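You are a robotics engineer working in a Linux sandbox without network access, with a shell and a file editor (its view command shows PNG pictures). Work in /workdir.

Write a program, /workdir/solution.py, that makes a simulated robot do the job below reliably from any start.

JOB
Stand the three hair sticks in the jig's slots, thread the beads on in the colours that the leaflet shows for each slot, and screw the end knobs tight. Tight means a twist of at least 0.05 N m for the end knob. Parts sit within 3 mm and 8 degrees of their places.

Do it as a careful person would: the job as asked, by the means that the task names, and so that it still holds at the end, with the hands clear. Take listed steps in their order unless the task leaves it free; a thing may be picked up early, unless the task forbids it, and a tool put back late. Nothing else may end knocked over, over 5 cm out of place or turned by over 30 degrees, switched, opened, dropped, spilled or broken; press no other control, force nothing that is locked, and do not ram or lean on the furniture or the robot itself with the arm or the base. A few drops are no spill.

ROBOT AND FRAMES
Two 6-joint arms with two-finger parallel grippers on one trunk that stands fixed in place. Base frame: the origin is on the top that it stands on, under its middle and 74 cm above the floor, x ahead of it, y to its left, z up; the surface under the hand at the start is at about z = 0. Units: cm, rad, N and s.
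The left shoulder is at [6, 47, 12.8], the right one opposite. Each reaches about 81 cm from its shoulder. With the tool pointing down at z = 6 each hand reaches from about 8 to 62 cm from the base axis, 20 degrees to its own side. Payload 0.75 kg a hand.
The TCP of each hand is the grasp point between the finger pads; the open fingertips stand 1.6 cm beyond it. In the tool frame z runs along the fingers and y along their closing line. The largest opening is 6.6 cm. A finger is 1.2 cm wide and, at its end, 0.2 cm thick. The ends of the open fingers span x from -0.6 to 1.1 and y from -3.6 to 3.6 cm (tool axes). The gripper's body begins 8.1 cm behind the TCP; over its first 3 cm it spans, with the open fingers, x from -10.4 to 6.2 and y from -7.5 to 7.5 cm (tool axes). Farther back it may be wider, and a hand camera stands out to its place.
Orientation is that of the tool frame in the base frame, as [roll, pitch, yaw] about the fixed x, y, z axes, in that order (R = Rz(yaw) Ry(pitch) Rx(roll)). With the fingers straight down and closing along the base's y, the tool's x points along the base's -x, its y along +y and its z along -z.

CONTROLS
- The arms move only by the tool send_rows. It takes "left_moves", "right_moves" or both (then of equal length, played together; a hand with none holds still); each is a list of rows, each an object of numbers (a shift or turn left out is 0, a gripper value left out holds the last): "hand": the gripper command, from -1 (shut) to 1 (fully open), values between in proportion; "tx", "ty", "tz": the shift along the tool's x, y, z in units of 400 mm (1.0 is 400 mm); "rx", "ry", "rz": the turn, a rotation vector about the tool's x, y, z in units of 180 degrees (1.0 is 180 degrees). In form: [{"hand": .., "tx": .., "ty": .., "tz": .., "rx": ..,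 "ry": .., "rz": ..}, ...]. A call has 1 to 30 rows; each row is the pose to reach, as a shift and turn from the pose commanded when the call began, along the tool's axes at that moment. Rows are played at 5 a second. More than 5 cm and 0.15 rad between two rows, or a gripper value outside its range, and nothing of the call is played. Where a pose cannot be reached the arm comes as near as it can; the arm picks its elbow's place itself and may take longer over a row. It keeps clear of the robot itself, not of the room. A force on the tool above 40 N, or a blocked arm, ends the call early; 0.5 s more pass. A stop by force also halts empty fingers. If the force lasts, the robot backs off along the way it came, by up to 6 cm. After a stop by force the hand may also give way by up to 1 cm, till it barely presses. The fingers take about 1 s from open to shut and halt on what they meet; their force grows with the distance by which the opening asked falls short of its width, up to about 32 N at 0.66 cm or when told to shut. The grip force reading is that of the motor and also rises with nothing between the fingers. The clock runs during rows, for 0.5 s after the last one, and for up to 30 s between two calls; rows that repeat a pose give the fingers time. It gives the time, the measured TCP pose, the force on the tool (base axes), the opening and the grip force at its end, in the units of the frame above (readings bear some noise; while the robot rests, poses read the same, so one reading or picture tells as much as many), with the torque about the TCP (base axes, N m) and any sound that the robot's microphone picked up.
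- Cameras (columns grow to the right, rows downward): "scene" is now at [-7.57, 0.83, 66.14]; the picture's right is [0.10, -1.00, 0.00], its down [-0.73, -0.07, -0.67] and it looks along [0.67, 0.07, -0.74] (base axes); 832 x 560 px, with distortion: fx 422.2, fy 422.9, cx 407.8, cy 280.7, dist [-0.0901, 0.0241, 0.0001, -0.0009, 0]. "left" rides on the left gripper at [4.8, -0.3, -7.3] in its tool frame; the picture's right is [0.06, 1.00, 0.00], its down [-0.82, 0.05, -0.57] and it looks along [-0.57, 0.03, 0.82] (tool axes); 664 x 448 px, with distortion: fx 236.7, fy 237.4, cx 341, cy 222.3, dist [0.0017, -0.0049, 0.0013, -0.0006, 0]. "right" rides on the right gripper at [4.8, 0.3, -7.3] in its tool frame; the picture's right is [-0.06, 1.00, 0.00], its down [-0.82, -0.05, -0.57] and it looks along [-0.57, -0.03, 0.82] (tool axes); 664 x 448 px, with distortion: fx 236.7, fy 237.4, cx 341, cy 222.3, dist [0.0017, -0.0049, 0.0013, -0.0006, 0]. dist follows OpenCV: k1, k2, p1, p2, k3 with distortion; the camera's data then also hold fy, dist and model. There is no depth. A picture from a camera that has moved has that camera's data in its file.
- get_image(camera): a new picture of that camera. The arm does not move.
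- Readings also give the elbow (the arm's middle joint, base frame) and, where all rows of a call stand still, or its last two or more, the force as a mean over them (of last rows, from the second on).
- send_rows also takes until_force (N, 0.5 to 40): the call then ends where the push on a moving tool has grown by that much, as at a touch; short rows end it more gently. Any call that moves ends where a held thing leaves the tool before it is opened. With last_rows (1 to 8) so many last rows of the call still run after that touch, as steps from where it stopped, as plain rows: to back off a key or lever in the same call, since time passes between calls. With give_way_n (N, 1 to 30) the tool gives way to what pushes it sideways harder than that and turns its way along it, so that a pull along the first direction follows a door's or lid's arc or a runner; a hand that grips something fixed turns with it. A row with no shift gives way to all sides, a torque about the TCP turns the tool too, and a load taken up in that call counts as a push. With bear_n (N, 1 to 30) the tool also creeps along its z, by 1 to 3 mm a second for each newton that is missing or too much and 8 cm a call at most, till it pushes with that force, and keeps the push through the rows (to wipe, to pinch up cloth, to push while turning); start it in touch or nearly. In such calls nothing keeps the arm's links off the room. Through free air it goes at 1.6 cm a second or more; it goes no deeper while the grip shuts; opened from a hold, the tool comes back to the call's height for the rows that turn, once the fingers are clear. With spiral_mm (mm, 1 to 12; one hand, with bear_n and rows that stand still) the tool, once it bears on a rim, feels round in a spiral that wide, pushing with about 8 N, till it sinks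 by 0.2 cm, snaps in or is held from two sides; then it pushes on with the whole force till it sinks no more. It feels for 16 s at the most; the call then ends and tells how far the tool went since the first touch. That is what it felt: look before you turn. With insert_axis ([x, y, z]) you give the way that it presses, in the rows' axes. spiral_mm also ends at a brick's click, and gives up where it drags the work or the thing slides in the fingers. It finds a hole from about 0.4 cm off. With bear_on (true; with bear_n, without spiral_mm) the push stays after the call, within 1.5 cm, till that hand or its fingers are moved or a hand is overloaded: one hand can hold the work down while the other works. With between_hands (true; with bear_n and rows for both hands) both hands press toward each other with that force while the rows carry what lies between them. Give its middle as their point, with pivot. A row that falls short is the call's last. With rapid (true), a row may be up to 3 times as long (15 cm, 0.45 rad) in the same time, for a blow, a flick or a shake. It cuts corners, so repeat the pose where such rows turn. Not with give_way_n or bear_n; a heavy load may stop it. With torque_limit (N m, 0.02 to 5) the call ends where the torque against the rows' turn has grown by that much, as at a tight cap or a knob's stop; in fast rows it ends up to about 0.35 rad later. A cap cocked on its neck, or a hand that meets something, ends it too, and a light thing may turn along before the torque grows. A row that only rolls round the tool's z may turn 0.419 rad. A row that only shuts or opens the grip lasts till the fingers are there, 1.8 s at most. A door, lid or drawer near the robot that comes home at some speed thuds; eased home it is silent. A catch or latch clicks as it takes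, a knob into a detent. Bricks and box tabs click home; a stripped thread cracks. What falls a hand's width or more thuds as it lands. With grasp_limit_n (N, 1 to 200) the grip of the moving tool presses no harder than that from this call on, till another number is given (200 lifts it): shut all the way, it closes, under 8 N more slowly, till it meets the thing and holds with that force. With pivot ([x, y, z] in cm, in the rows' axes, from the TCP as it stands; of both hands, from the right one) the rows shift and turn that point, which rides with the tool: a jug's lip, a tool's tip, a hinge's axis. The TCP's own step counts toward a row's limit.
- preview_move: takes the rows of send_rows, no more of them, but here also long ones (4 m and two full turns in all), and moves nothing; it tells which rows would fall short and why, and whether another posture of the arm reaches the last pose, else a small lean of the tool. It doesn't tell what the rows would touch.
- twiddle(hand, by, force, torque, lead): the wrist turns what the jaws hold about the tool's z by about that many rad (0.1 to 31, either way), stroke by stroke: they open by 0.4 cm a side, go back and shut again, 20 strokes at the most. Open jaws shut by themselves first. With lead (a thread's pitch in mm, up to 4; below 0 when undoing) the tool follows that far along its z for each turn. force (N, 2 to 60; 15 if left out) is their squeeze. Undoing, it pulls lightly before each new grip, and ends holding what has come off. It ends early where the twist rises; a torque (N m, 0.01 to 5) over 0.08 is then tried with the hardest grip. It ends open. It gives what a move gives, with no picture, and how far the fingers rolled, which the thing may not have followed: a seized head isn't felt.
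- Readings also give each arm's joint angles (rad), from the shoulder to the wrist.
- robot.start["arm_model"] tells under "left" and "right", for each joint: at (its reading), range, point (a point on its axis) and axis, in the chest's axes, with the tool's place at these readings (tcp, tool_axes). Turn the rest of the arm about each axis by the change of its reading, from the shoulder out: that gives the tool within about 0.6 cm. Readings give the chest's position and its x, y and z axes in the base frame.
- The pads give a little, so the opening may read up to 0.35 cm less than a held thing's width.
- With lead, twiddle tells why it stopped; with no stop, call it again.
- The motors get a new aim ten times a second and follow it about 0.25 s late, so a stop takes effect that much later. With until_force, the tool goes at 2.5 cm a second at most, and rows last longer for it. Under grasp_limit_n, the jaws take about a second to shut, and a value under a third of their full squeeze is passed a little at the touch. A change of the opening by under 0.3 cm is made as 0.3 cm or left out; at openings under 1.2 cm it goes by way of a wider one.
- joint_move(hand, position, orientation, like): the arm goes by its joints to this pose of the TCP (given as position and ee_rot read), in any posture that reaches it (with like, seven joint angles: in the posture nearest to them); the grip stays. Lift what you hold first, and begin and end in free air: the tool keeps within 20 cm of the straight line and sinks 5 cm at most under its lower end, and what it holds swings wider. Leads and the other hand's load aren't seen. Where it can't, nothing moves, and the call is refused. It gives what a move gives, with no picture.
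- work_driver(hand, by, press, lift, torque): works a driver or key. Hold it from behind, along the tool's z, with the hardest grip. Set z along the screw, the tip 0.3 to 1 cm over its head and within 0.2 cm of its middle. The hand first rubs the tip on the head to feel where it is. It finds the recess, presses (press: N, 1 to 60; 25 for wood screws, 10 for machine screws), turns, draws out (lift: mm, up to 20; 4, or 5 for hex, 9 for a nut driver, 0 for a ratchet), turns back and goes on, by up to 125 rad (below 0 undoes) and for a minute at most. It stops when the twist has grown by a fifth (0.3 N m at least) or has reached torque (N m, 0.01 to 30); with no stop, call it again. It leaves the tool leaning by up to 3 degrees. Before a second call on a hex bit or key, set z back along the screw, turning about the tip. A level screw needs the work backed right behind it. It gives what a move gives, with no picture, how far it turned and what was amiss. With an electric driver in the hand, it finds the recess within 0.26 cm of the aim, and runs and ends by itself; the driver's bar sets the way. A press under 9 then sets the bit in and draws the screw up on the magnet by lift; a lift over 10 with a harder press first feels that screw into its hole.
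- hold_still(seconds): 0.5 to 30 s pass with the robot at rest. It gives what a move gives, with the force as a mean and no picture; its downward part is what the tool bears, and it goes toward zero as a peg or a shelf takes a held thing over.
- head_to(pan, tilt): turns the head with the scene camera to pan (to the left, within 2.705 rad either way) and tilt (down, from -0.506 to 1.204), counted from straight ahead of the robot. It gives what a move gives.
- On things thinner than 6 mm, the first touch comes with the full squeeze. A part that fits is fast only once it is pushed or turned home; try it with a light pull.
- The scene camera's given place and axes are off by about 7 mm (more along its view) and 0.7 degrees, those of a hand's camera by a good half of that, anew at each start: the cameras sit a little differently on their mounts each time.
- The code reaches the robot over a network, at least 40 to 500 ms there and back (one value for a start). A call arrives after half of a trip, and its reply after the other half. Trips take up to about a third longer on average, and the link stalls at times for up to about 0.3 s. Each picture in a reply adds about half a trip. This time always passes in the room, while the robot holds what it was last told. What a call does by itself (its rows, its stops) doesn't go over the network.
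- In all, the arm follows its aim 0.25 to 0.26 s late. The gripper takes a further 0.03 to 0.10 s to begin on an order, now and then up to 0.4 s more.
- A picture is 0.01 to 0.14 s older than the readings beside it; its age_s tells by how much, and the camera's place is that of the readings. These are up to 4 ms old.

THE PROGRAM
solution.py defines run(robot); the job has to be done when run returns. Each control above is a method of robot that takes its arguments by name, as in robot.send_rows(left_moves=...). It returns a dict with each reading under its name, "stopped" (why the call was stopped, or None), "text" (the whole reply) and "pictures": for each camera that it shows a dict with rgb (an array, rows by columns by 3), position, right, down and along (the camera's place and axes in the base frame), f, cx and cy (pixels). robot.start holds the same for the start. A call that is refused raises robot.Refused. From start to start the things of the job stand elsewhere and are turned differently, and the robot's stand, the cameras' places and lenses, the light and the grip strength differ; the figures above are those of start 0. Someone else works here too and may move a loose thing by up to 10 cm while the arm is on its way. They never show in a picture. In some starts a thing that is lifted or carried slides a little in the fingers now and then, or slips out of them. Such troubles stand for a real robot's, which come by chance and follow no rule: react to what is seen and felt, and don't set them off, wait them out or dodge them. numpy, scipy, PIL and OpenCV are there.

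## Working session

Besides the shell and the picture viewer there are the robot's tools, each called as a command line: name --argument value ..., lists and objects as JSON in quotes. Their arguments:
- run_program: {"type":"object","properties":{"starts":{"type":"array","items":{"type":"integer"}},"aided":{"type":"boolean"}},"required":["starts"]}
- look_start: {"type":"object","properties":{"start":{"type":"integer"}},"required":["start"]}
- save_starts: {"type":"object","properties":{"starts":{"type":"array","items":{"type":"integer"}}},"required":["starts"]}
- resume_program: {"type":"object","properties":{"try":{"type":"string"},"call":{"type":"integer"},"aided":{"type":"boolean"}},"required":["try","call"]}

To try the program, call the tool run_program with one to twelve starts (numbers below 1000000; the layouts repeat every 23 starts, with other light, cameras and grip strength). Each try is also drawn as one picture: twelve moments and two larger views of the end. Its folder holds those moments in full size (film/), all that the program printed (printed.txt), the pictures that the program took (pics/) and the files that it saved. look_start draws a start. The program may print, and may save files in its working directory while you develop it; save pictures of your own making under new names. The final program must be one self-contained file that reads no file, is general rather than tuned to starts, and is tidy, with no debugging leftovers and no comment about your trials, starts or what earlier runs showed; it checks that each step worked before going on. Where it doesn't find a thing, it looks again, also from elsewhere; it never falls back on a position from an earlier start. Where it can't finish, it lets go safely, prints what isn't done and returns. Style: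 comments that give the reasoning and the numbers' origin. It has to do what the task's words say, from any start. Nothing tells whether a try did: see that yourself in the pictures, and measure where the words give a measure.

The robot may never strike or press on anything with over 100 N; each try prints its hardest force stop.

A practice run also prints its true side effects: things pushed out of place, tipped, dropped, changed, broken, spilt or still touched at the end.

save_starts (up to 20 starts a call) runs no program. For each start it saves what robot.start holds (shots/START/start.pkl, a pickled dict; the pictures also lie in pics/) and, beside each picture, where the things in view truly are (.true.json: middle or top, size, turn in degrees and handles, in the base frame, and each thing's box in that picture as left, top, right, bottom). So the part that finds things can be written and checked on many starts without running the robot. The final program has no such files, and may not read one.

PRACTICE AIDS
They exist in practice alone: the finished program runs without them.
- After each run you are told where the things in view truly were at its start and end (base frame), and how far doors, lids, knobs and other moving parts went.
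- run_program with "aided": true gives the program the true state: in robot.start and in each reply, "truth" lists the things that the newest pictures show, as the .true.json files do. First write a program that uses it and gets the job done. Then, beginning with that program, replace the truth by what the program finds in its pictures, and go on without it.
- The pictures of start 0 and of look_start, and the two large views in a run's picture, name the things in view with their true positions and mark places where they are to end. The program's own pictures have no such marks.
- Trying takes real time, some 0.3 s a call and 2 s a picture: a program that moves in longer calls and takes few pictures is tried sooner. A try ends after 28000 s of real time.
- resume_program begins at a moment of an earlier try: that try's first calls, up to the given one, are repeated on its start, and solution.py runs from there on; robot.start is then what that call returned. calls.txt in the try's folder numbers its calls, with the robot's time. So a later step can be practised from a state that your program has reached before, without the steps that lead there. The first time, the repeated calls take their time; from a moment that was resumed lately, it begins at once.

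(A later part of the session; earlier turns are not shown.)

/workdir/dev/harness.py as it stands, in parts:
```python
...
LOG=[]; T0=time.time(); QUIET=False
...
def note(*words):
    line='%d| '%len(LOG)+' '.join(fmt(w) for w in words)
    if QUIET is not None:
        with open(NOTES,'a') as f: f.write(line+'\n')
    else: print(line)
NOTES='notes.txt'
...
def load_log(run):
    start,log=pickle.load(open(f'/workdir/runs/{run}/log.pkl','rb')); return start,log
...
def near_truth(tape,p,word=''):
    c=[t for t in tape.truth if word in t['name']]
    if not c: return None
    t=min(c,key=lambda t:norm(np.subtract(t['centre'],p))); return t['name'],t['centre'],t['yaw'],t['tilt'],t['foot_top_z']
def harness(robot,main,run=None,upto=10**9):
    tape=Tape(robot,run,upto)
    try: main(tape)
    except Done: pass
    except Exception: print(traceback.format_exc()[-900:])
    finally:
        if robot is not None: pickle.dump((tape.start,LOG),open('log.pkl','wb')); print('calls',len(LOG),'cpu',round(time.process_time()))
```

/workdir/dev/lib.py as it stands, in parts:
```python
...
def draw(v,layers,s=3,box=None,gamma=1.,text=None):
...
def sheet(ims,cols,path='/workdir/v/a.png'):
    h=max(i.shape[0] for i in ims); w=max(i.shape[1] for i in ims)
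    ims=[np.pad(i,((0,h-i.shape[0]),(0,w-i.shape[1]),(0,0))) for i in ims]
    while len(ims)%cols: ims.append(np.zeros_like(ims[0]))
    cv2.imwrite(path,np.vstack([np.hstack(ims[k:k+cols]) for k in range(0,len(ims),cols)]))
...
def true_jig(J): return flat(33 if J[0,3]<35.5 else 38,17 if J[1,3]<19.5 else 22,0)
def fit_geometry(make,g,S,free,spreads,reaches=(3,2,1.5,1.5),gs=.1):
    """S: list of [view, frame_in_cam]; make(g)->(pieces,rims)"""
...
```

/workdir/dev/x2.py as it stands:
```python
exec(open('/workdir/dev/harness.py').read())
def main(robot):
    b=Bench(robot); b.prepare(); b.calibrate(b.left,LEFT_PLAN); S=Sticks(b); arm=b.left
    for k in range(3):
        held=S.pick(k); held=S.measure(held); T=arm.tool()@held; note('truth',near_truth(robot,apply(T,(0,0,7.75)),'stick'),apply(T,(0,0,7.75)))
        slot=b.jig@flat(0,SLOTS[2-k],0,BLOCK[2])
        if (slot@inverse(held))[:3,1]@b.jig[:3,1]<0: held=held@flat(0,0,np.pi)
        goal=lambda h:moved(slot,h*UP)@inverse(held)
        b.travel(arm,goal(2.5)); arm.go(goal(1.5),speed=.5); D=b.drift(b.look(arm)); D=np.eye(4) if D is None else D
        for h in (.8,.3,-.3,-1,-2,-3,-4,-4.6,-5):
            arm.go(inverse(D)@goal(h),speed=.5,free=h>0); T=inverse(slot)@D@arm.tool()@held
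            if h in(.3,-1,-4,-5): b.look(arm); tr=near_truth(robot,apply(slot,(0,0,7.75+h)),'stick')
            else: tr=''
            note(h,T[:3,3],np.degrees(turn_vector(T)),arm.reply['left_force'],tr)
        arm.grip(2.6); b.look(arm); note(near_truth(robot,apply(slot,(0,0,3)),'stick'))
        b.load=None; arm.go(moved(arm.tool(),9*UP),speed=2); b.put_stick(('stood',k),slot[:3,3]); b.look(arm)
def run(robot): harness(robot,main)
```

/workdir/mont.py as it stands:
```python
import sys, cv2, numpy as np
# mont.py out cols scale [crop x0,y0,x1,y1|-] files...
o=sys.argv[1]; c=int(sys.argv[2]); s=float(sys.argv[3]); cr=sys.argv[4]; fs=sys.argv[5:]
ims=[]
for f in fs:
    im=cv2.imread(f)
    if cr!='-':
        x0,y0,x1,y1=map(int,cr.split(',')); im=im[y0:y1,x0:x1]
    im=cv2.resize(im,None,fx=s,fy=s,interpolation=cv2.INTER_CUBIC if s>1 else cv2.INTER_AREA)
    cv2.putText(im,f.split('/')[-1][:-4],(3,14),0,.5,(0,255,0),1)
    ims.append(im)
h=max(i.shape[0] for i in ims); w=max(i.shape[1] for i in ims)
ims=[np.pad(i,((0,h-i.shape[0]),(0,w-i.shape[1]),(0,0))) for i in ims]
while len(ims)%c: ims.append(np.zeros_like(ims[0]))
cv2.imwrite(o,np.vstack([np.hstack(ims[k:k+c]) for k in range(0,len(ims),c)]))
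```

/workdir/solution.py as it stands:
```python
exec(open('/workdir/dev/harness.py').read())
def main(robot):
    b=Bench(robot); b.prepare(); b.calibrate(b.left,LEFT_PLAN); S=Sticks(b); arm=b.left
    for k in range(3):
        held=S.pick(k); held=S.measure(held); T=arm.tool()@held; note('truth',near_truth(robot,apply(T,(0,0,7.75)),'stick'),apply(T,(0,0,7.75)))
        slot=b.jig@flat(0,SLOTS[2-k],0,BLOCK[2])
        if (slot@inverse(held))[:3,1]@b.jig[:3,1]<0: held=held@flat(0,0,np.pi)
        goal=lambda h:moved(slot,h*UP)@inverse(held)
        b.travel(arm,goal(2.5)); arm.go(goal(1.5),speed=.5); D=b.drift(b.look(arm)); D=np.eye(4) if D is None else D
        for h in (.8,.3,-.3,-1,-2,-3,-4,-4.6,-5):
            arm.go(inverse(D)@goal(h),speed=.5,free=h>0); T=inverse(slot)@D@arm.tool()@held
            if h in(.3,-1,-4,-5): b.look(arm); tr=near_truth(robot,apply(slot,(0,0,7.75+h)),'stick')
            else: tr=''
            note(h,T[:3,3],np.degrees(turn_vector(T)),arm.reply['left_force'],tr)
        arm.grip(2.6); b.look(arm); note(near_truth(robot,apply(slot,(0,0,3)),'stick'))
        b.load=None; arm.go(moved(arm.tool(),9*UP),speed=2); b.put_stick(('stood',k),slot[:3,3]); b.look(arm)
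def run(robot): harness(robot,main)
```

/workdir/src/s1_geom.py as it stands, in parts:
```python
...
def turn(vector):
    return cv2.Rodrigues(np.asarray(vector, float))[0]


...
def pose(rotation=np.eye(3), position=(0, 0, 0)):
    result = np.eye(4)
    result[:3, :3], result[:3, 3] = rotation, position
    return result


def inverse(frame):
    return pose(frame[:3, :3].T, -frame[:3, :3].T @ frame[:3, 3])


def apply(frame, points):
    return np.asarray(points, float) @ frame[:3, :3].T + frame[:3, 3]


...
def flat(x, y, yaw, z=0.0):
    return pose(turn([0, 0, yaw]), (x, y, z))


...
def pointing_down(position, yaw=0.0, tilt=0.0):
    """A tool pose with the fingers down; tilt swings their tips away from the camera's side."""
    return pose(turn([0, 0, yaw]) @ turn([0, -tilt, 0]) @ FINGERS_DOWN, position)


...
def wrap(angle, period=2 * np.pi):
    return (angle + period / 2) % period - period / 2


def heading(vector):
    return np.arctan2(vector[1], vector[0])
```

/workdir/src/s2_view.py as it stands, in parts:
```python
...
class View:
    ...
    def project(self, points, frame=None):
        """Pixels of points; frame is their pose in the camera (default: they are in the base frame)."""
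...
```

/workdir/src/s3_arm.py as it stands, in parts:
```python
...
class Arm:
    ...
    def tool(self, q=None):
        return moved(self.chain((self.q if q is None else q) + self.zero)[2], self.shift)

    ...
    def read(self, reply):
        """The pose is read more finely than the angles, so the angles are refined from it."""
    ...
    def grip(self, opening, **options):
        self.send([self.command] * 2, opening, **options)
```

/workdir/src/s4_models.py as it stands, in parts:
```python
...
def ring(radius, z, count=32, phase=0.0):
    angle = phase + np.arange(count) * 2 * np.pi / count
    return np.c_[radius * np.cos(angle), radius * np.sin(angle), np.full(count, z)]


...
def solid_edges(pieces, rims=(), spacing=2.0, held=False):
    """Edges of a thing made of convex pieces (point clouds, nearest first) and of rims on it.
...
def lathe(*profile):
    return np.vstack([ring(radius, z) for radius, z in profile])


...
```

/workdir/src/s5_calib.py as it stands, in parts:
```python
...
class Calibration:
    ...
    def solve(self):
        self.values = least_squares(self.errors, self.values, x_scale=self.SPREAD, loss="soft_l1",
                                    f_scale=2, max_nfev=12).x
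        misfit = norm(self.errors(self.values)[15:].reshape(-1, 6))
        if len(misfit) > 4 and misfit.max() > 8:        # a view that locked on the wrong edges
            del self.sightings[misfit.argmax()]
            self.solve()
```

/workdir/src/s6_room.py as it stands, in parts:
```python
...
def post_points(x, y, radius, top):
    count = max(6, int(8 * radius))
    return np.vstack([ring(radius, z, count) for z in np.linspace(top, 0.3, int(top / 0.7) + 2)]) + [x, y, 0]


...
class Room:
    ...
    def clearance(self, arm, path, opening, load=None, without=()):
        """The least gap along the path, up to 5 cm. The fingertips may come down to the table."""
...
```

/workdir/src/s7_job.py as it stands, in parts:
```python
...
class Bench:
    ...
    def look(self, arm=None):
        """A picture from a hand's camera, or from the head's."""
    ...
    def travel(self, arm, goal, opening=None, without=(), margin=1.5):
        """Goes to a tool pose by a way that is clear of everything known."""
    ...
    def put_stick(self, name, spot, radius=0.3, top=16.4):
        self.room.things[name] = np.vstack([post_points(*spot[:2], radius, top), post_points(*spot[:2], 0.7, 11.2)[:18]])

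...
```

```bash
cd /workdir; ls runs/008_start0/film; python mont.py v/a.png 2 1.0 - runs/008_start0/pics/075_left.png runs/008_start0/pics/078_left.png runs/008_start0/pics/120_left.png runs/008_start0/pics/124_left.png;  python -c "
import pickle
s,l=pickle.load(open('runs/008_start0/log.pkl','rb'))
for i in range(58,134):
    if l[i][2].get('truth'): print(i,[(t['centre'],t['yaw'],t['tilt']) for t in l[i][2]['truth'] if 'stick' in t['name'] and t['centre'][1]>30])
print(l[67][2]['text'][700:])
"
```

```text
00_0s.png
01_11s.png
02_24s.png
03_42s.png
04_54s.png
05_71s.png
06_82s.png
07_98s.png
08_111s.png
09_132s.png
10_148s.png
11_172s.png
58 [([33.8, 40.5, 8.6], -131.0, 3), ([38.8, 40.6, 8.6], -21.0, 3)]
59 [([33.8, 40.5, 8.6], -131.0, 3), ([38.8, 40.6, 8.6], -21.0, 3)]
60 [([33.8, 40.5, 8.6], -131.0, 3), ([38.8, 40.6, 8.6], -21.0, 3)]
61 [([33.8, 40.5, 8.6], -131.0, 3), ([38.8, 40.6, 8.6], -21.0, 3)]
62 [([33.8, 40.5, 8.6], -131.0, 3), ([38.8, 40.6, 8.6], -21.0, 3)]
63 [([33.8, 40.5, 8.6], -131.0, 3), ([38.8, 40.6, 8.6], -21.0, 3)]
64 [([33.8, 40.5, 8.6], -131.0, 3), ([38.8, 40.6, 8.6], -21.0, 3)]
65 [([33.8, 40.5, 8.6], -131.0, 3), ([38.8, 40.6, 8.6], -21.0, 3)]
66 [([33.9, 40.6, 8.6], -131.0, 3), ([38.8, 40.6, 8.6], -21.0, 3)]
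67 [([33.6, 40.6, 8.5], -124.0, 7), ([38.8, 40.6, 8.6], -21.0, 3)]
68 [([33.5, 40.6, 8.5], -124.0, 7), ([38.8, 40.6, 8.6], -21.0, 3)]
69 [([33.5, 40.6, 8.5], -124.0, 7), ([38.8, 40.6, 8.6], -21.0, 3)]
70 [([33.5, 40.6, 8.5], -124.0, 7), ([38.8, 40.6, 8.6], -21.0, 3)]
71 [([33.5, 40.6, 8.5], -124.0, 7), ([38.8, 40.6, 8.6], -21.0, 3)]
72 [([33.5, 40.6, 8.5], -124.0, 7), ([38.8, 40.6, 8.6], -21.0, 3)]
73 [([33.5, 40.6, 8.5], -124.0, 7), ([38.8, 40.6, 8.6], -21.0, 3)]
74 [([33.5, 40.6, 8.5], -124.0, 7), ([38.8, 40.6, 8.6], -21.0, 3)]
75 [([33.5, 40.6, 8.5], -124.0, 7), ([38.8, 40.6, 8.6], -21.0, 3)]
76 [([33.5, 40.6, 8.5], -124.0, 7), ([38.8, 40.6, 8.6], -21.0, 3)]
77 [([33.5, 40.6, 8.5], -124.0, 7), ([38.8, 40.6, 8.6], -21.0, 3)]
78 [([33.5, 40.6, 8.5], -124.0, 7), ([38.8, 40.6, 8.6], -21.0, 3)]
79 [([33.5, 40.6, 8.5], -124.0, 7), ([38.8, 40.6, 8.6], -21.0, 3)]
80 [([33.5, 40.6, 8.5], -124.0, 7), ([38.8, 40.6, 8.6], -21.0, 3)]
81 [([33.5, 40.6, 8.5], -124.0, 7), ([38.8, 40.6, 8.6], -21.0, 3)]
82 [([33.5, 40.6, 8.5], -124.0, 7), ([38.8, 40.6, 8.6], -21.0, 3)]
83 [([33.5, 40.6, 8.5], -124.0, 7), ([38.8, 40.6, 8.6], -21.0, 3)]
84 [([33.5, 40.6, 8.5], -124.0, 7), ([38.8, 40.6, 8.6], -21.0, 3)]
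85 [([33.5, 40.6, 8.5], -124.0, 7), ([38.8, 40.6, 8.6], -21.0, 3)]
86 [([33.5, 40.6, 8.5], -124.0, 7), ([38.8, 40.6, 8.6], -21.0, 3)]
87 [([33.5, 40.6, 8.5], -124.0, 7), ([38.8, 40.6, 8.6], -21.0, 3)]
88 [([33.5, 40.6, 8.5], -124.0, 7), ([38.8, 40.6, 8.6], -21.0, 3)]
89 [([33.5, 40.6, 8.5], -124.0, 7), ([38.8, 40.6, 8.6], -21.0, 3)]
90 [([33.5, 40.6, 8.5], -124.0, 7), ([38.8, 40.6, 8.6], -21.0, 3)]
91 [([33.5, 40.6, 8.5], -124.0, 7), ([38.8, 40.6, 8.6], -21.0, 3)]
92 [([33.5, 40.6, 8.5], -124.0, 7), ([38.8, 40.6, 8.6], -21.0, 3)]
93 [([33.5, 40.6, 8.5], -124.0, 7), ([38.8, 40.6, 8.6], -21.0, 3)]
94 [([33.5, 40.6, 8.5], -124.0, 7), ([38.8, 40.6, 8.6], -21.0, 3)]
95 [([33.5, 40.6, 8.5], -124.0, 7), ([38.8, 40.6, 8.6], -21.0, 3)]
96 [([33.5, 40.6, 8.5], -124.0, 7), ([38.8, 40.6, 8.6], -21.0, 3)]
97 [([33.5, 40.6, 8.5], -124.0, 7), ([38.8, 40.6, 8.6], -21.0, 3)]
98 [([33.5, 40.6, 8.5], -124.0, 7), ([38.8, 40.6, 8.6], -21.0, 3)]
99 [([33.5, 40.6, 8.5], -124.0, 7), ([38.8, 40.6, 8.6], -21.0, 3)]
100 [([33.5, 40.6, 8.5], -124.0, 7), ([38.8, 40.6, 8.6], -21.0, 3)]
101 [([33.5, 40.6, 8.5], -124.0, 7), ([38.8, 40.6, 8.6], -21.0, 3)]
102 [([33.5, 40.6, 8.5], -124.0, 7), ([38.8, 40.6, 8.6], -21.0, 3)]
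103 [([33.5, 40.6, 8.5], -124.0, 7), ([38.8, 40.6, 8.6], -21.0, 3)]
104 [([33.5, 40.6, 8.5], -124.0, 7), ([38.8, 40.7, 8.5], -20.0, 4)]
105 [([33.5, 40.6, 8.5], -124.0, 7), ([38.9, 40.7, 14.8], -20.0, 4)]
106 [([33.5, 40.6, 8.5], -124.0, 7)]
107 [([33.5, 40.6, 8.5], -124.0, 7)]
108 [([33.5, 40.6, 8.5], -124.0, 7)]
109 [([33.5, 40.6, 8.5], -124.0, 7)]
110 [([33.5, 40.6, 8.5], -124.0, 7)]
111 [([33.5, 40.6, 8.5], -124.0, 7)]
112 [([33.5, 40.6, 8.5], -124.0, 7)]
113 [([33.5, 40.6, 8.5], -124.0, 7)]
114 [([33.5, 40.6, 8.5], -124.0, 7)]
115 [([33.5, 40.6, 8.5], -124.0, 7)]
116 [([33.5, 40.6, 8.5], -124.0, 7)]
117 [([33.5, 40.6, 8.5], -124.0, 7)]
118 [([33.5, 40.6, 8.5], -124.0, 7)]
119 [([33.5, 40.6, 8.5], -124.0, 7)]
120 [([33.5, 40.6, 8.5], -124.0, 7)]
121 [([33.5, 40.6, 8.5], -124.0, 7)]
122 [([33.5, 40.6, 8.5], -124.0, 7)]
123 [([33.5, 40.6, 8.5], -124.0, 7)]
124 [([33.5, 40.6, 8.5], -124.0, 7)]
125 [([33.5, 40.6, 8.5], -124.0, 7)]
126 [([33.5, 40.6, 8.5], -124.0, 7)]
127 [([33.5, 40.6, 8.5], -124.0, 7)]
128 [([33.5, 40.6, 8.5], -124.0, 7)]
129 [([33.5, 40.6, 8.5], -124.0, 7)]
130 [([33.5, 40.6, 8.5], -124.0, 7)]
131 [([33.5, 40.6, 8.5], -124.0, 7)]
132 [([33.5, 40.6, 8.5], -124.0, 7)]
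133 [([33.5, 40.6, 8.5], -124.0, 7)]
s: [[1.0, 0.0, 0.0], [0.0, 1.0, 0.0], [0.0, 0.0, 1.0]]
head pan, tilt: [0.328, 0.948]
stopped in row 7 (left hand): the held thing left the tool; the commanded pose is now the measured one
```

View /workdir/v/a.png

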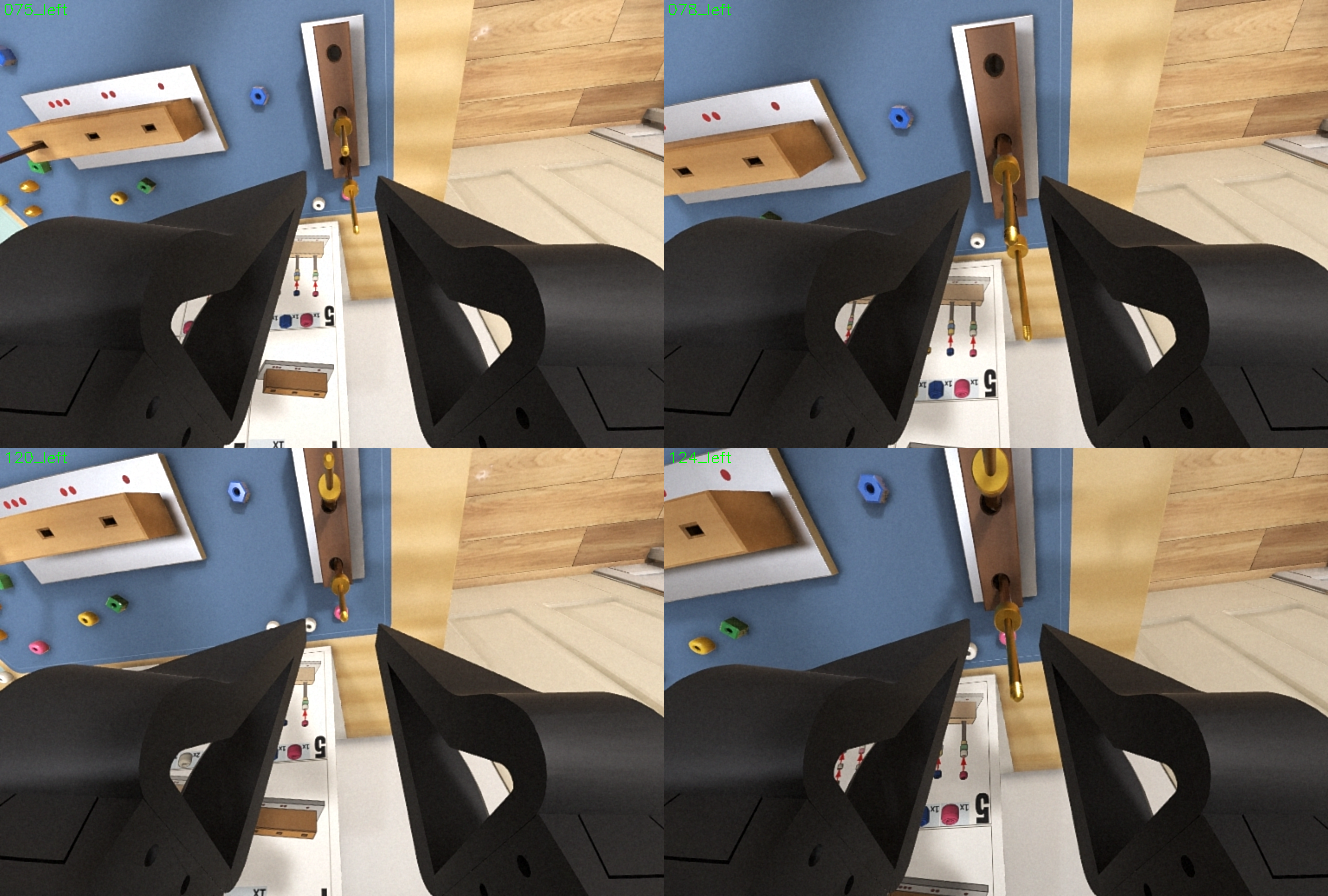

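```bash
cd /workdir; cat >> dev/harness.py <<'EOF'
import io
class _P(pickle.Pickler):
    def persistent_id(s,o):
        if isinstance(o,Tape): return 'TAPE'
        if isinstance(o,type) and globals().get(o.__name__) is o: return o.__name__
class _U(pickle.Unpickler):
    def persistent_load(s,n): return s.tape if n=='TAPE' else globals()[n]
BASE=[0]
def checkpoint(obj,folder='.'):
    n=BASE[0]+len(LOG)
    with open(f'{folder}/cp{n}.pkl','wb') as f: _P(f).dump(obj)
    note('checkpoint',n)
def restore(tape,run,n):
    u=_U(open(f'/workdir/runs/{run}/cp{n}.pkl','rb')); u.tape=tape; BASE[0]=n
    return u.load()
def views_of(run):
    """(index, camera, picture dict with rgb) of a logged run"""
    for i,(n,k,r,jpg) in enumerate(load_log(run)[1]):
        for c,f in jpg.items(): yield i,c,dict(r['pictures'][c],rgb=cv2.imdecode(f,1))
EOF
cat > dev/g1.py <<'EOF'
exec(open('/workdir/dev/x2.py').read())
QUIET=False; NOTES='/dev/null'
keep=[]
_B=Bench
class Bench(_B):
    def __init__(s,r): _B.__init__(s,r); keep.append(s)
harness(None,main,'008_start0')
b=keep[0]; b.__class__=_B; Bench=_B
checkpoint(b,'runs/008_start0'); print(len(LOG))
EOF
python dev/g1.py; ls runs/008_start0; tail -2 runs/008_start0/calls.txt
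python - <<'EOF'
import json,glob,numpy as np
for s in range(12):
    T={}
    for f in glob.glob(f'/workdir/shots/{s}/pics/*.true.json'):
        d=json.load(open(f)); d=d if isinstance(d,list) else d.get('things',d)
        for t in d:
            if 'bead' in t['name'] or 'knob' in t['name']: T[tuple(t['centre'][:2])]=t['name']
    D=sorted((round(float(np.hypot(x-6,y-47))),round(float(np.hypot(x-6,y+47)))) for x,y in T)
    print(s,len(T),[d for d in D if d[0]>56 or d[0]<22])
EOF
```

```text
134
calls.txt
cp134.pkl
film
film.png
log.pkl
notes.txt
pics
printed.txt
solution.py
133 172.1 s send_rows
134 172.3 s get_image
0 13 [(61, 60), (65, 51), (71, 56)]
1 13 [(14, 82), (59, 56), (60, 45), (61, 49)]
2 13 [(57, 69), (60, 59), (61, 66), (65, 53), (65, 64)]
3 13 [(17, 85), (65, 64), (72, 62)]
4 13 [(20, 96), (57, 44), (58, 63)]
5 13 [(21, 86), (59, 53)]
6 13 [(19, 77)]
7 13 [(18, 87), (21, 80), (57, 63)]
8 13 [(19, 81), (57, 57), (64, 60)]
9 13 [(60, 54), (78, 59)]
10 13 [(17, 84), (57, 54)]
11 13 [(58, 63), (59, 41), (71, 60)]
```

```bash
cd /workdir; cat > dev/x3.py <<'EOF'
exec(open('/workdir/dev/harness.py').read())
def main(robot):
    b=restore(robot,'008_start0',134); arm=b.left; del b.room.things['stood',1]
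    b.put_stick(('racked',1),(33.5,40.6))
    tj=true_jig(b.jig); M=b.jig@inverse(tj)
    parts=[('green',(36.2,2.2),155),('blue',(32.2,32.1),19),('pink',(28.4,-2.7),0),('knob',(31.8,-1.7),0),('white',(45.8,31.3),0),('yellow',(41.8,9.2),0)]
    for name,(x,y),yaw in parts: b.room.things[name]=post_points(*apply(M,(x,y,0))[:2],.8,1.3)
    out=[]
    for name,(x,y),yaw in parts:
        p=apply(M,(x,y,.6)); period={'green':np.pi/2,'blue':np.pi/3}.get(name,.3)
        best=None
        for k in range(-3,4):
            a=wrap(np.radians(yaw),period)+k*period
            g=pointing_down(p,a)@pose(position=(0 if name=='knob' else -.25,0,-1.22)); q=arm.solve(g)
            if q is None or abs(a)>1.7: continue
            c=min(b.room.clearance(arm,[q],3.0,None,[name]),1)-.1*abs(a+.4)
            if best is None or c>best[0]: best=c,g,a
        note(name,best and (best[0],best[2]))
        if not best: continue
        g=best[1]; up=lambda h:g@pose(position=(0,0,-h))
        b.travel(arm,up(7),3.0); V=[b.look(arm)]
        arm.go(up(6),speed=1); arm.go(up(3),speed=1.5); V.append(b.look(arm))
        arm.go(up(1),speed=.7); arm.go(up(0),speed=.5); V.append(b.look(arm)); T=arm.tool()
        arm.grip(0,grasp_limit_n=15); note('grip',arm.width,arm.squeeze,T[:3,3]-g[:3,3]); V.append(b.look(arm))
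        arm.go(up(3),speed=1); V.append(b.look(arm)); note(arm.width,near_truth(robot,apply(M,(x,y,3.6))))
        arm.go(up(1),speed=.7); arm.go(up(.1),speed=.5); arm.grip(3.0); arm.go(up(5),speed=1.5); V.append(b.look(arm)); note(near_truth(robot,p))
        out.append((name,p,yaw,V,T))
    b.out=out; checkpoint(b)
def run(robot): harness(robot,main)
EOF
cp dev/x3.py solution.py
```

```text
(no output)
```

resume_program --try "008_start0" --call 134 --aided true

```text
start 0: the program ran to its end; ended at 303 s after 102 calls; force stops 0; side effects: none; picture: runs/009_start0/film.png
truly, at the start (base frame, cm): hair stick middle [29.3, 40.2, 8.6], turned -66.0 degrees; green bead middle [36.2, 2.2, 0.6], turned 155.0 degrees; white bead middle [45.8, 31.3, 0.6], turned -161.0 degrees; pink bead middle [44.6, -0.5, 0.6], turned -46.0 degrees; white bead middle [45.9, 35.8, 0.6], turned 124.0 degrees; hair stick middle [33.8, 40.5, 8.6], turned -131.0 degrees; blue bead middle [25.3, 8.1, 0.6], turned -64.0 degrees; yellow bead middle [39.9, -8.3, 0.6], turned -71.0 degrees; blue bead middle [32.2, 32.1, 0.6], turned 19.0 degrees; white bead middle [48.4, -10.3, 0.6], turned -110.0 degrees; hair stick middle [38.8, 40.6, 8.6], turned -21.0 degrees; pink bead middle [44.8, 40.0, 0.6], turned 142.0 degrees; green bead middle [40.5, 14.0, 0.6], turned -53.0 degrees; yellow bead middle [41.8, 9.2, 0.6], turned 57.0 degrees; pink bead middle [28.4, -2.7, 0.6], turned -164.0 degrees; end knob middle [31.8, -1.7, 0.7], turned -160.0 degrees
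truly, at the end (base frame, cm): hair stick middle [33.1, 11.1, 9.0], turned -93.0 degrees; green bead middle [36.4, 2.2, 0.6], turned 159.0 degrees; white bead middle [45.8, 31.4, 0.6], turned -161.0 degrees; pink bead middle [44.6, -0.5, 0.6], turned -46.0 degrees; white bead middle [45.9, 35.8, 0.6], turned 124.0 degrees; hair stick middle [33.5, 40.6, 8.5], turned -124.0 degrees; blue bead middle [25.3, 8.1, 0.6], turned -64.0 degrees; yellow bead middle [39.9, -8.3, 0.6], turned -71.0 degrees; blue bead middle [32.5, 31.8, 0.6], turned 21.0 degrees; white bead middle [48.4, -10.3, 0.6], turned -110.0 degrees; hair stick middle [33.1, 22.7, 9.0], turned -90.0 degrees; pink bead middle [44.8, 40.0, 0.6], turned 142.0 degrees; green bead middle [40.5, 14.0, 0.6], turned -53.0 degrees; yellow bead middle [42.0, 9.2, 0.6], turned 60.0 degrees; pink bead middle [28.2, -2.7, 0.6], turned -166.0 degrees; end knob middle [31.6, -1.6, 0.7], turned -161.0 degrees
calls 102 cpu 3
```

```bash
cd /workdir; cat runs/009_start0/notes.txt; tail -2 runs/009_start0/calls.txt; cat > dev/g2.py <<'EOF'
exec(open('/workdir/dev/harness.py').read())
b=restore(None,'009_start0',236); ims=[]
for name,p,yaw,V,T in b.out:
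    for i,v in enumerate(V):
        q=p if i!=4 else p+3*UP
        u=v.project(q); ims.append(draw(v,[u],3,(u[0]-38,u[1]-34,u[0]+38,u[1]+34)))
sheet(ims,6)
EOF
python dev/g2.py
```

```text
0| green [1.00 -0.44]
9| grip 1.37 15.40 [ 0.2  -0.08  0.19]
12| 1.37 [green bead [35.90 2.20 3.10] 157.00 1 [2.40 3.70]]
17| [green bead [36.40 2.20 0.60] 159.00 0 [0.00 1.20]]
17| blue [0.57 -0.72]
26| grip 1.47 15.50 [ 0.   -0.01 -0.02]
29| 1.47 [blue bead [32.30 32.00 3.90] 21.00 0 [3.20 4.50]]
34| [blue bead [32.50 31.80 0.60] 21.00 0 [0.00 1.20]]
34| pink [0.96 0.00]
43| grip 1.50 15.40 [-0.03 -0.1   0.12]
46| 1.50 [pink bead [28.30 -2.80 3.00] -166.00 1 [2.40 3.70]]
51| [pink bead [28.20 -2.70 0.60] -166.00 0 [0.00 1.20]]
51| knob [0.99 -0.30]
60| grip 1.33 13.40 [ 0.14 -0.03 -0.1 ]
63| 1.33 [end knob [31.60 -1.70 3.50] -161.00 0 [2.70 4.20]]
68| [end knob [31.60 -1.60 0.70] -161.00 0 [0.00 1.50]]
68| white [0.24 -0.90]
77| grip 1.48 15.90 [-0.01 -0.15 -0.03]
80| 1.48 [white bead [45.80 31.20 3.80] -162.00 0 [3.20 4.40]]
85| [white bead [45.80 31.40 0.60] -161.00 0 [0.00 1.20]]
85| yellow [0.99 -0.30]
94| grip 1.48 15.50 [-0.01  0.16 -0.13]
97| 1.48 [yellow bead [42.10 9.10 3.40] 57.00 0 [2.80 4.00]]
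102| [yellow bead [42.00 9.20 0.60] 60.00 0 [0.00 1.20]]
102| checkpoint 236
235 302.4 s send_rows
236 302.6 s get_image
```

View /workdir/v/a.png

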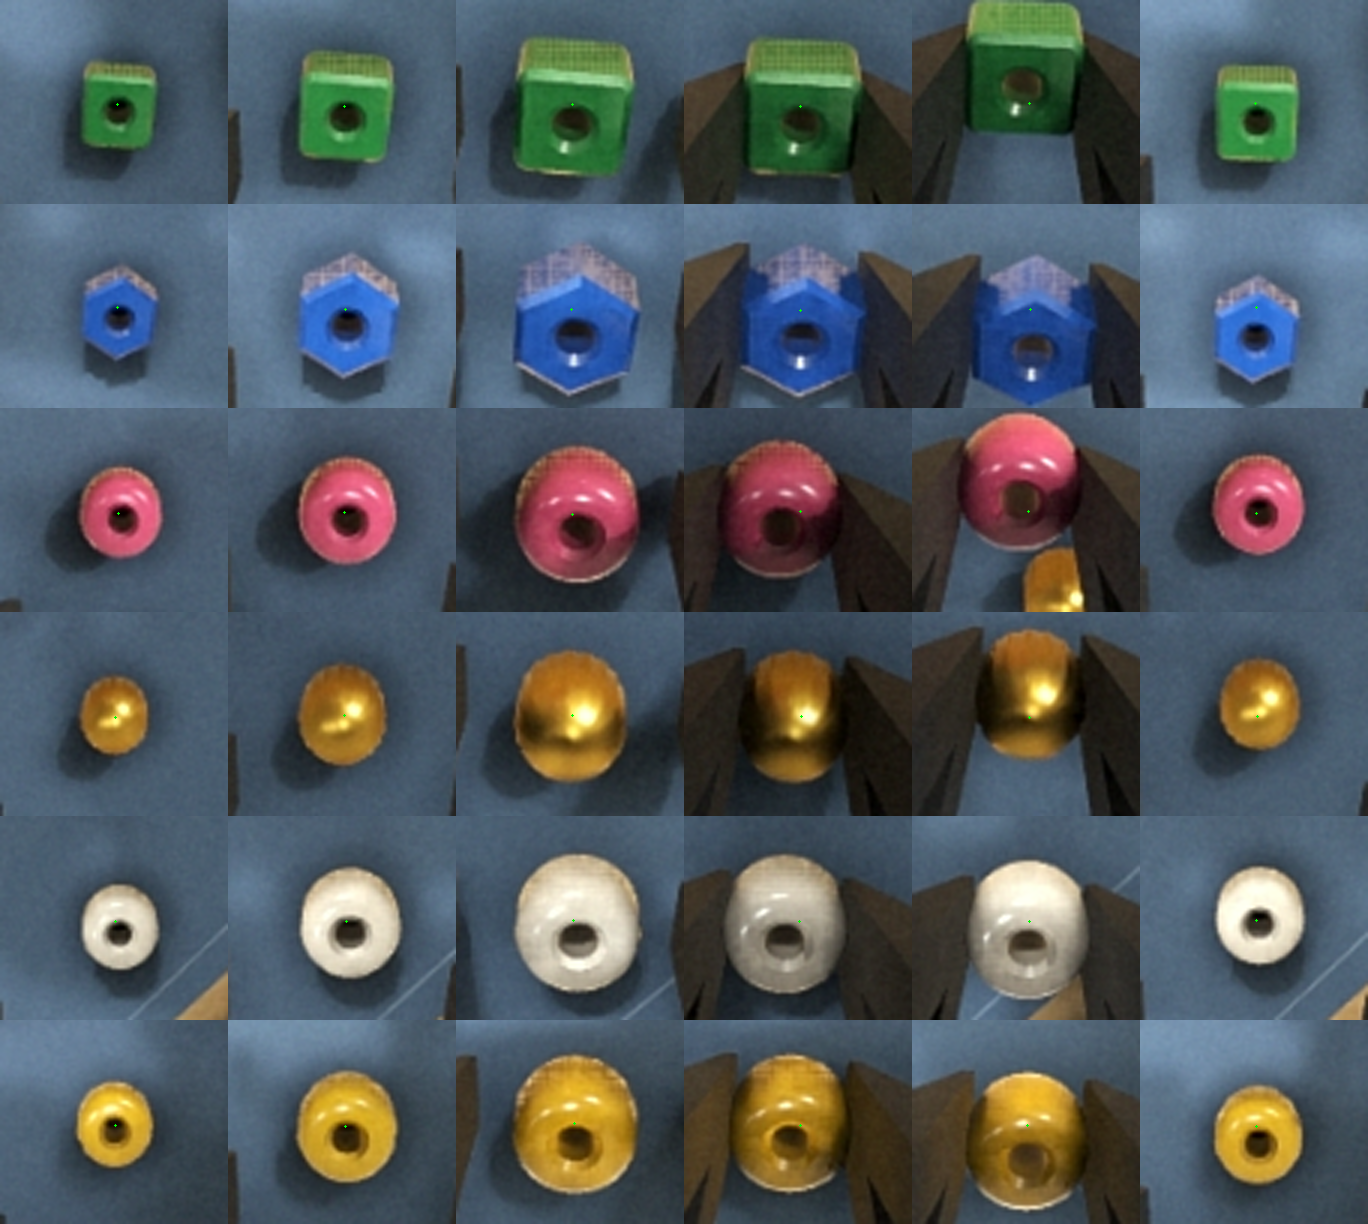

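```bash
cd /workdir; cat > dev/g3.py <<'EOF'
exec(open('/workdir/dev/harness.py').read())
b=restore(None,'009_start0',236); ims=[]
def prism(n,r,h,bev,cut):
    pts=[]
    for rr,z in ((r-bev,0),(r,bev),(r,h-bev),(r-bev,h)):
        for k in range(n):
            a=2*np.pi*k/n; w=rr*np.tan(np.pi/n)-cut
            pts+= [turn([0,0,a])@(s*w,rr,z) for s in (-1,1)]
    return np.array(pts)
def barrel(g): return [lathe((g[0],0),(g[1],.15),(g[2],.35),(g[3],.6),(g[2],.85),(g[1],1.05),(g[0],1.2))],[(ring(g[4],g[5]),0)]
def square(g): return [prism(4,g[0],1.2,g[1],g[2])],[(ring(g[3],g[4]),0)]
def hexa(g): return [prism(6,g[0],1.2,g[1],g[2])],[(ring(g[3],g[4]),0)]
def knob(g): return [lathe((g[0],0),(g[1],.1),(g[1],g[2]),(g[3],1.1),(g[4],1.3),(g[5],1.45),(.05,1.5))],[]
G={'barrel':(barrel,[.55,.7,.77,.8,.24,1.12],[0,1,2,3,4,5]),'green':(square,[.7,.08,.08,.24,1.12],[0,1,2,3,4]),'blue':(hexa,[.75,.08,.02,.24,1.12],[0,1,2,3,4]),'knob':(knob,[.62,.7,.8,.62,.48,.25],[0,1,2,3,4,5])}
for key,(make,g,free) in G.items():
    S=[];sp=[]
    for name,p,yaw,V,T in b.out:
        if (name if name in G else 'barrel')!=key: continue
        F=flat(p[0],p[1],np.radians(yaw)+(np.pi/2 if 0 else 0))
        for i in (0,1,2,5):
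            v=V[i]; f=Fit(solid_edges(*make(g)),[(v,v.camera)],F,[.2,.2,.03,0,0,.3*(key in('green','blue'))],(8,4,2,1.5))
            S.append([v,inverse(v.camera)@f.frame]); sp.append([.2,.2,.05,.01,.01,.1])
    g=fit_geometry(make,g,S,free,sp,(2,1.5,1.5))
    for v,F in S[:8]:
        P,uv,n=solid_edges(*make(g))(v,F); u=uv.mean(0); ims.append(draw(v,[uv],4,(u[0]-28,u[1]-28,u[0]+28,u[1]+28)))
        print(key,(v.camera@F)[:3,3],np.degrees(heading((v.camera@F)[:,0])).round())
sheet(ims,4)
EOF
python dev/g3.py
```

```text
[0.55, 0.77, 0.815, 0.802, 0.256, 1.076] 0.11
[0.55, 0.772, 0.814, 0.8, 0.256, 1.062] 0.09
[0.55, 0.772, 0.814, 0.8, 0.256, 1.062] 0.08
barrel [27.96 -2.41  0.17] 3.0
barrel [27.96 -2.42  0.1 ] -1.0
barrel [27.97 -2.41  0.11] -3.0
barrel [27.83 -2.44  0.1 ] -1.0
barrel [46.46 31.07  0.07] 7.0
barrel [46.38 31.11  0.02] 1.0
barrel [46.38 31.1  -0.02] 0.0
barrel [46.32 31.19 -0.03] 2.0
[0.726, 0.099, 0.123, 0.258, 1.055] 0.14
[0.728, 0.094, 0.132, 0.259, 1.049] 0.11
[0.727, 0.094, 0.128, 0.259, 1.049] 0.1
green [35.99  2.26  0.01] 155.0
green [35.95  2.27  0.03] 154.0
green [35.98  2.23 -0.03] 154.0
green [36.13  2.2   0.01] 157.0
[0.76, 0.068, -0.0, 0.258, 1.07] 0.12
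[0.763, 0.075, 0.0, 0.259, 1.067] 0.09
[0.763, 0.075, -0.0, 0.258, 1.067] 0.09
blue [32.85 32.21 -0.02] 18.0
blue [32.85 32.22  0.02] 18.0
blue [32.88 32.21  0.04] 17.0
blue [33.07 31.98 -0.01] 19.0
[0.62, 0.722, 0.842, 0.649, 0.48, 0.25] 0.08
[0.62, 0.722, 0.869, 0.641, 0.48, 0.25] 0.06
[0.62, 0.721, 0.873, 0.641, 0.48, 0.25] 0.06
knob [31.46 -1.56 -0.05] -2.0
knob [31.44 -1.56  0.05] -3.0
knob [31.42 -1.54  0.15] -1.0
knob [31.28 -1.45 -0.01] 0.0
```

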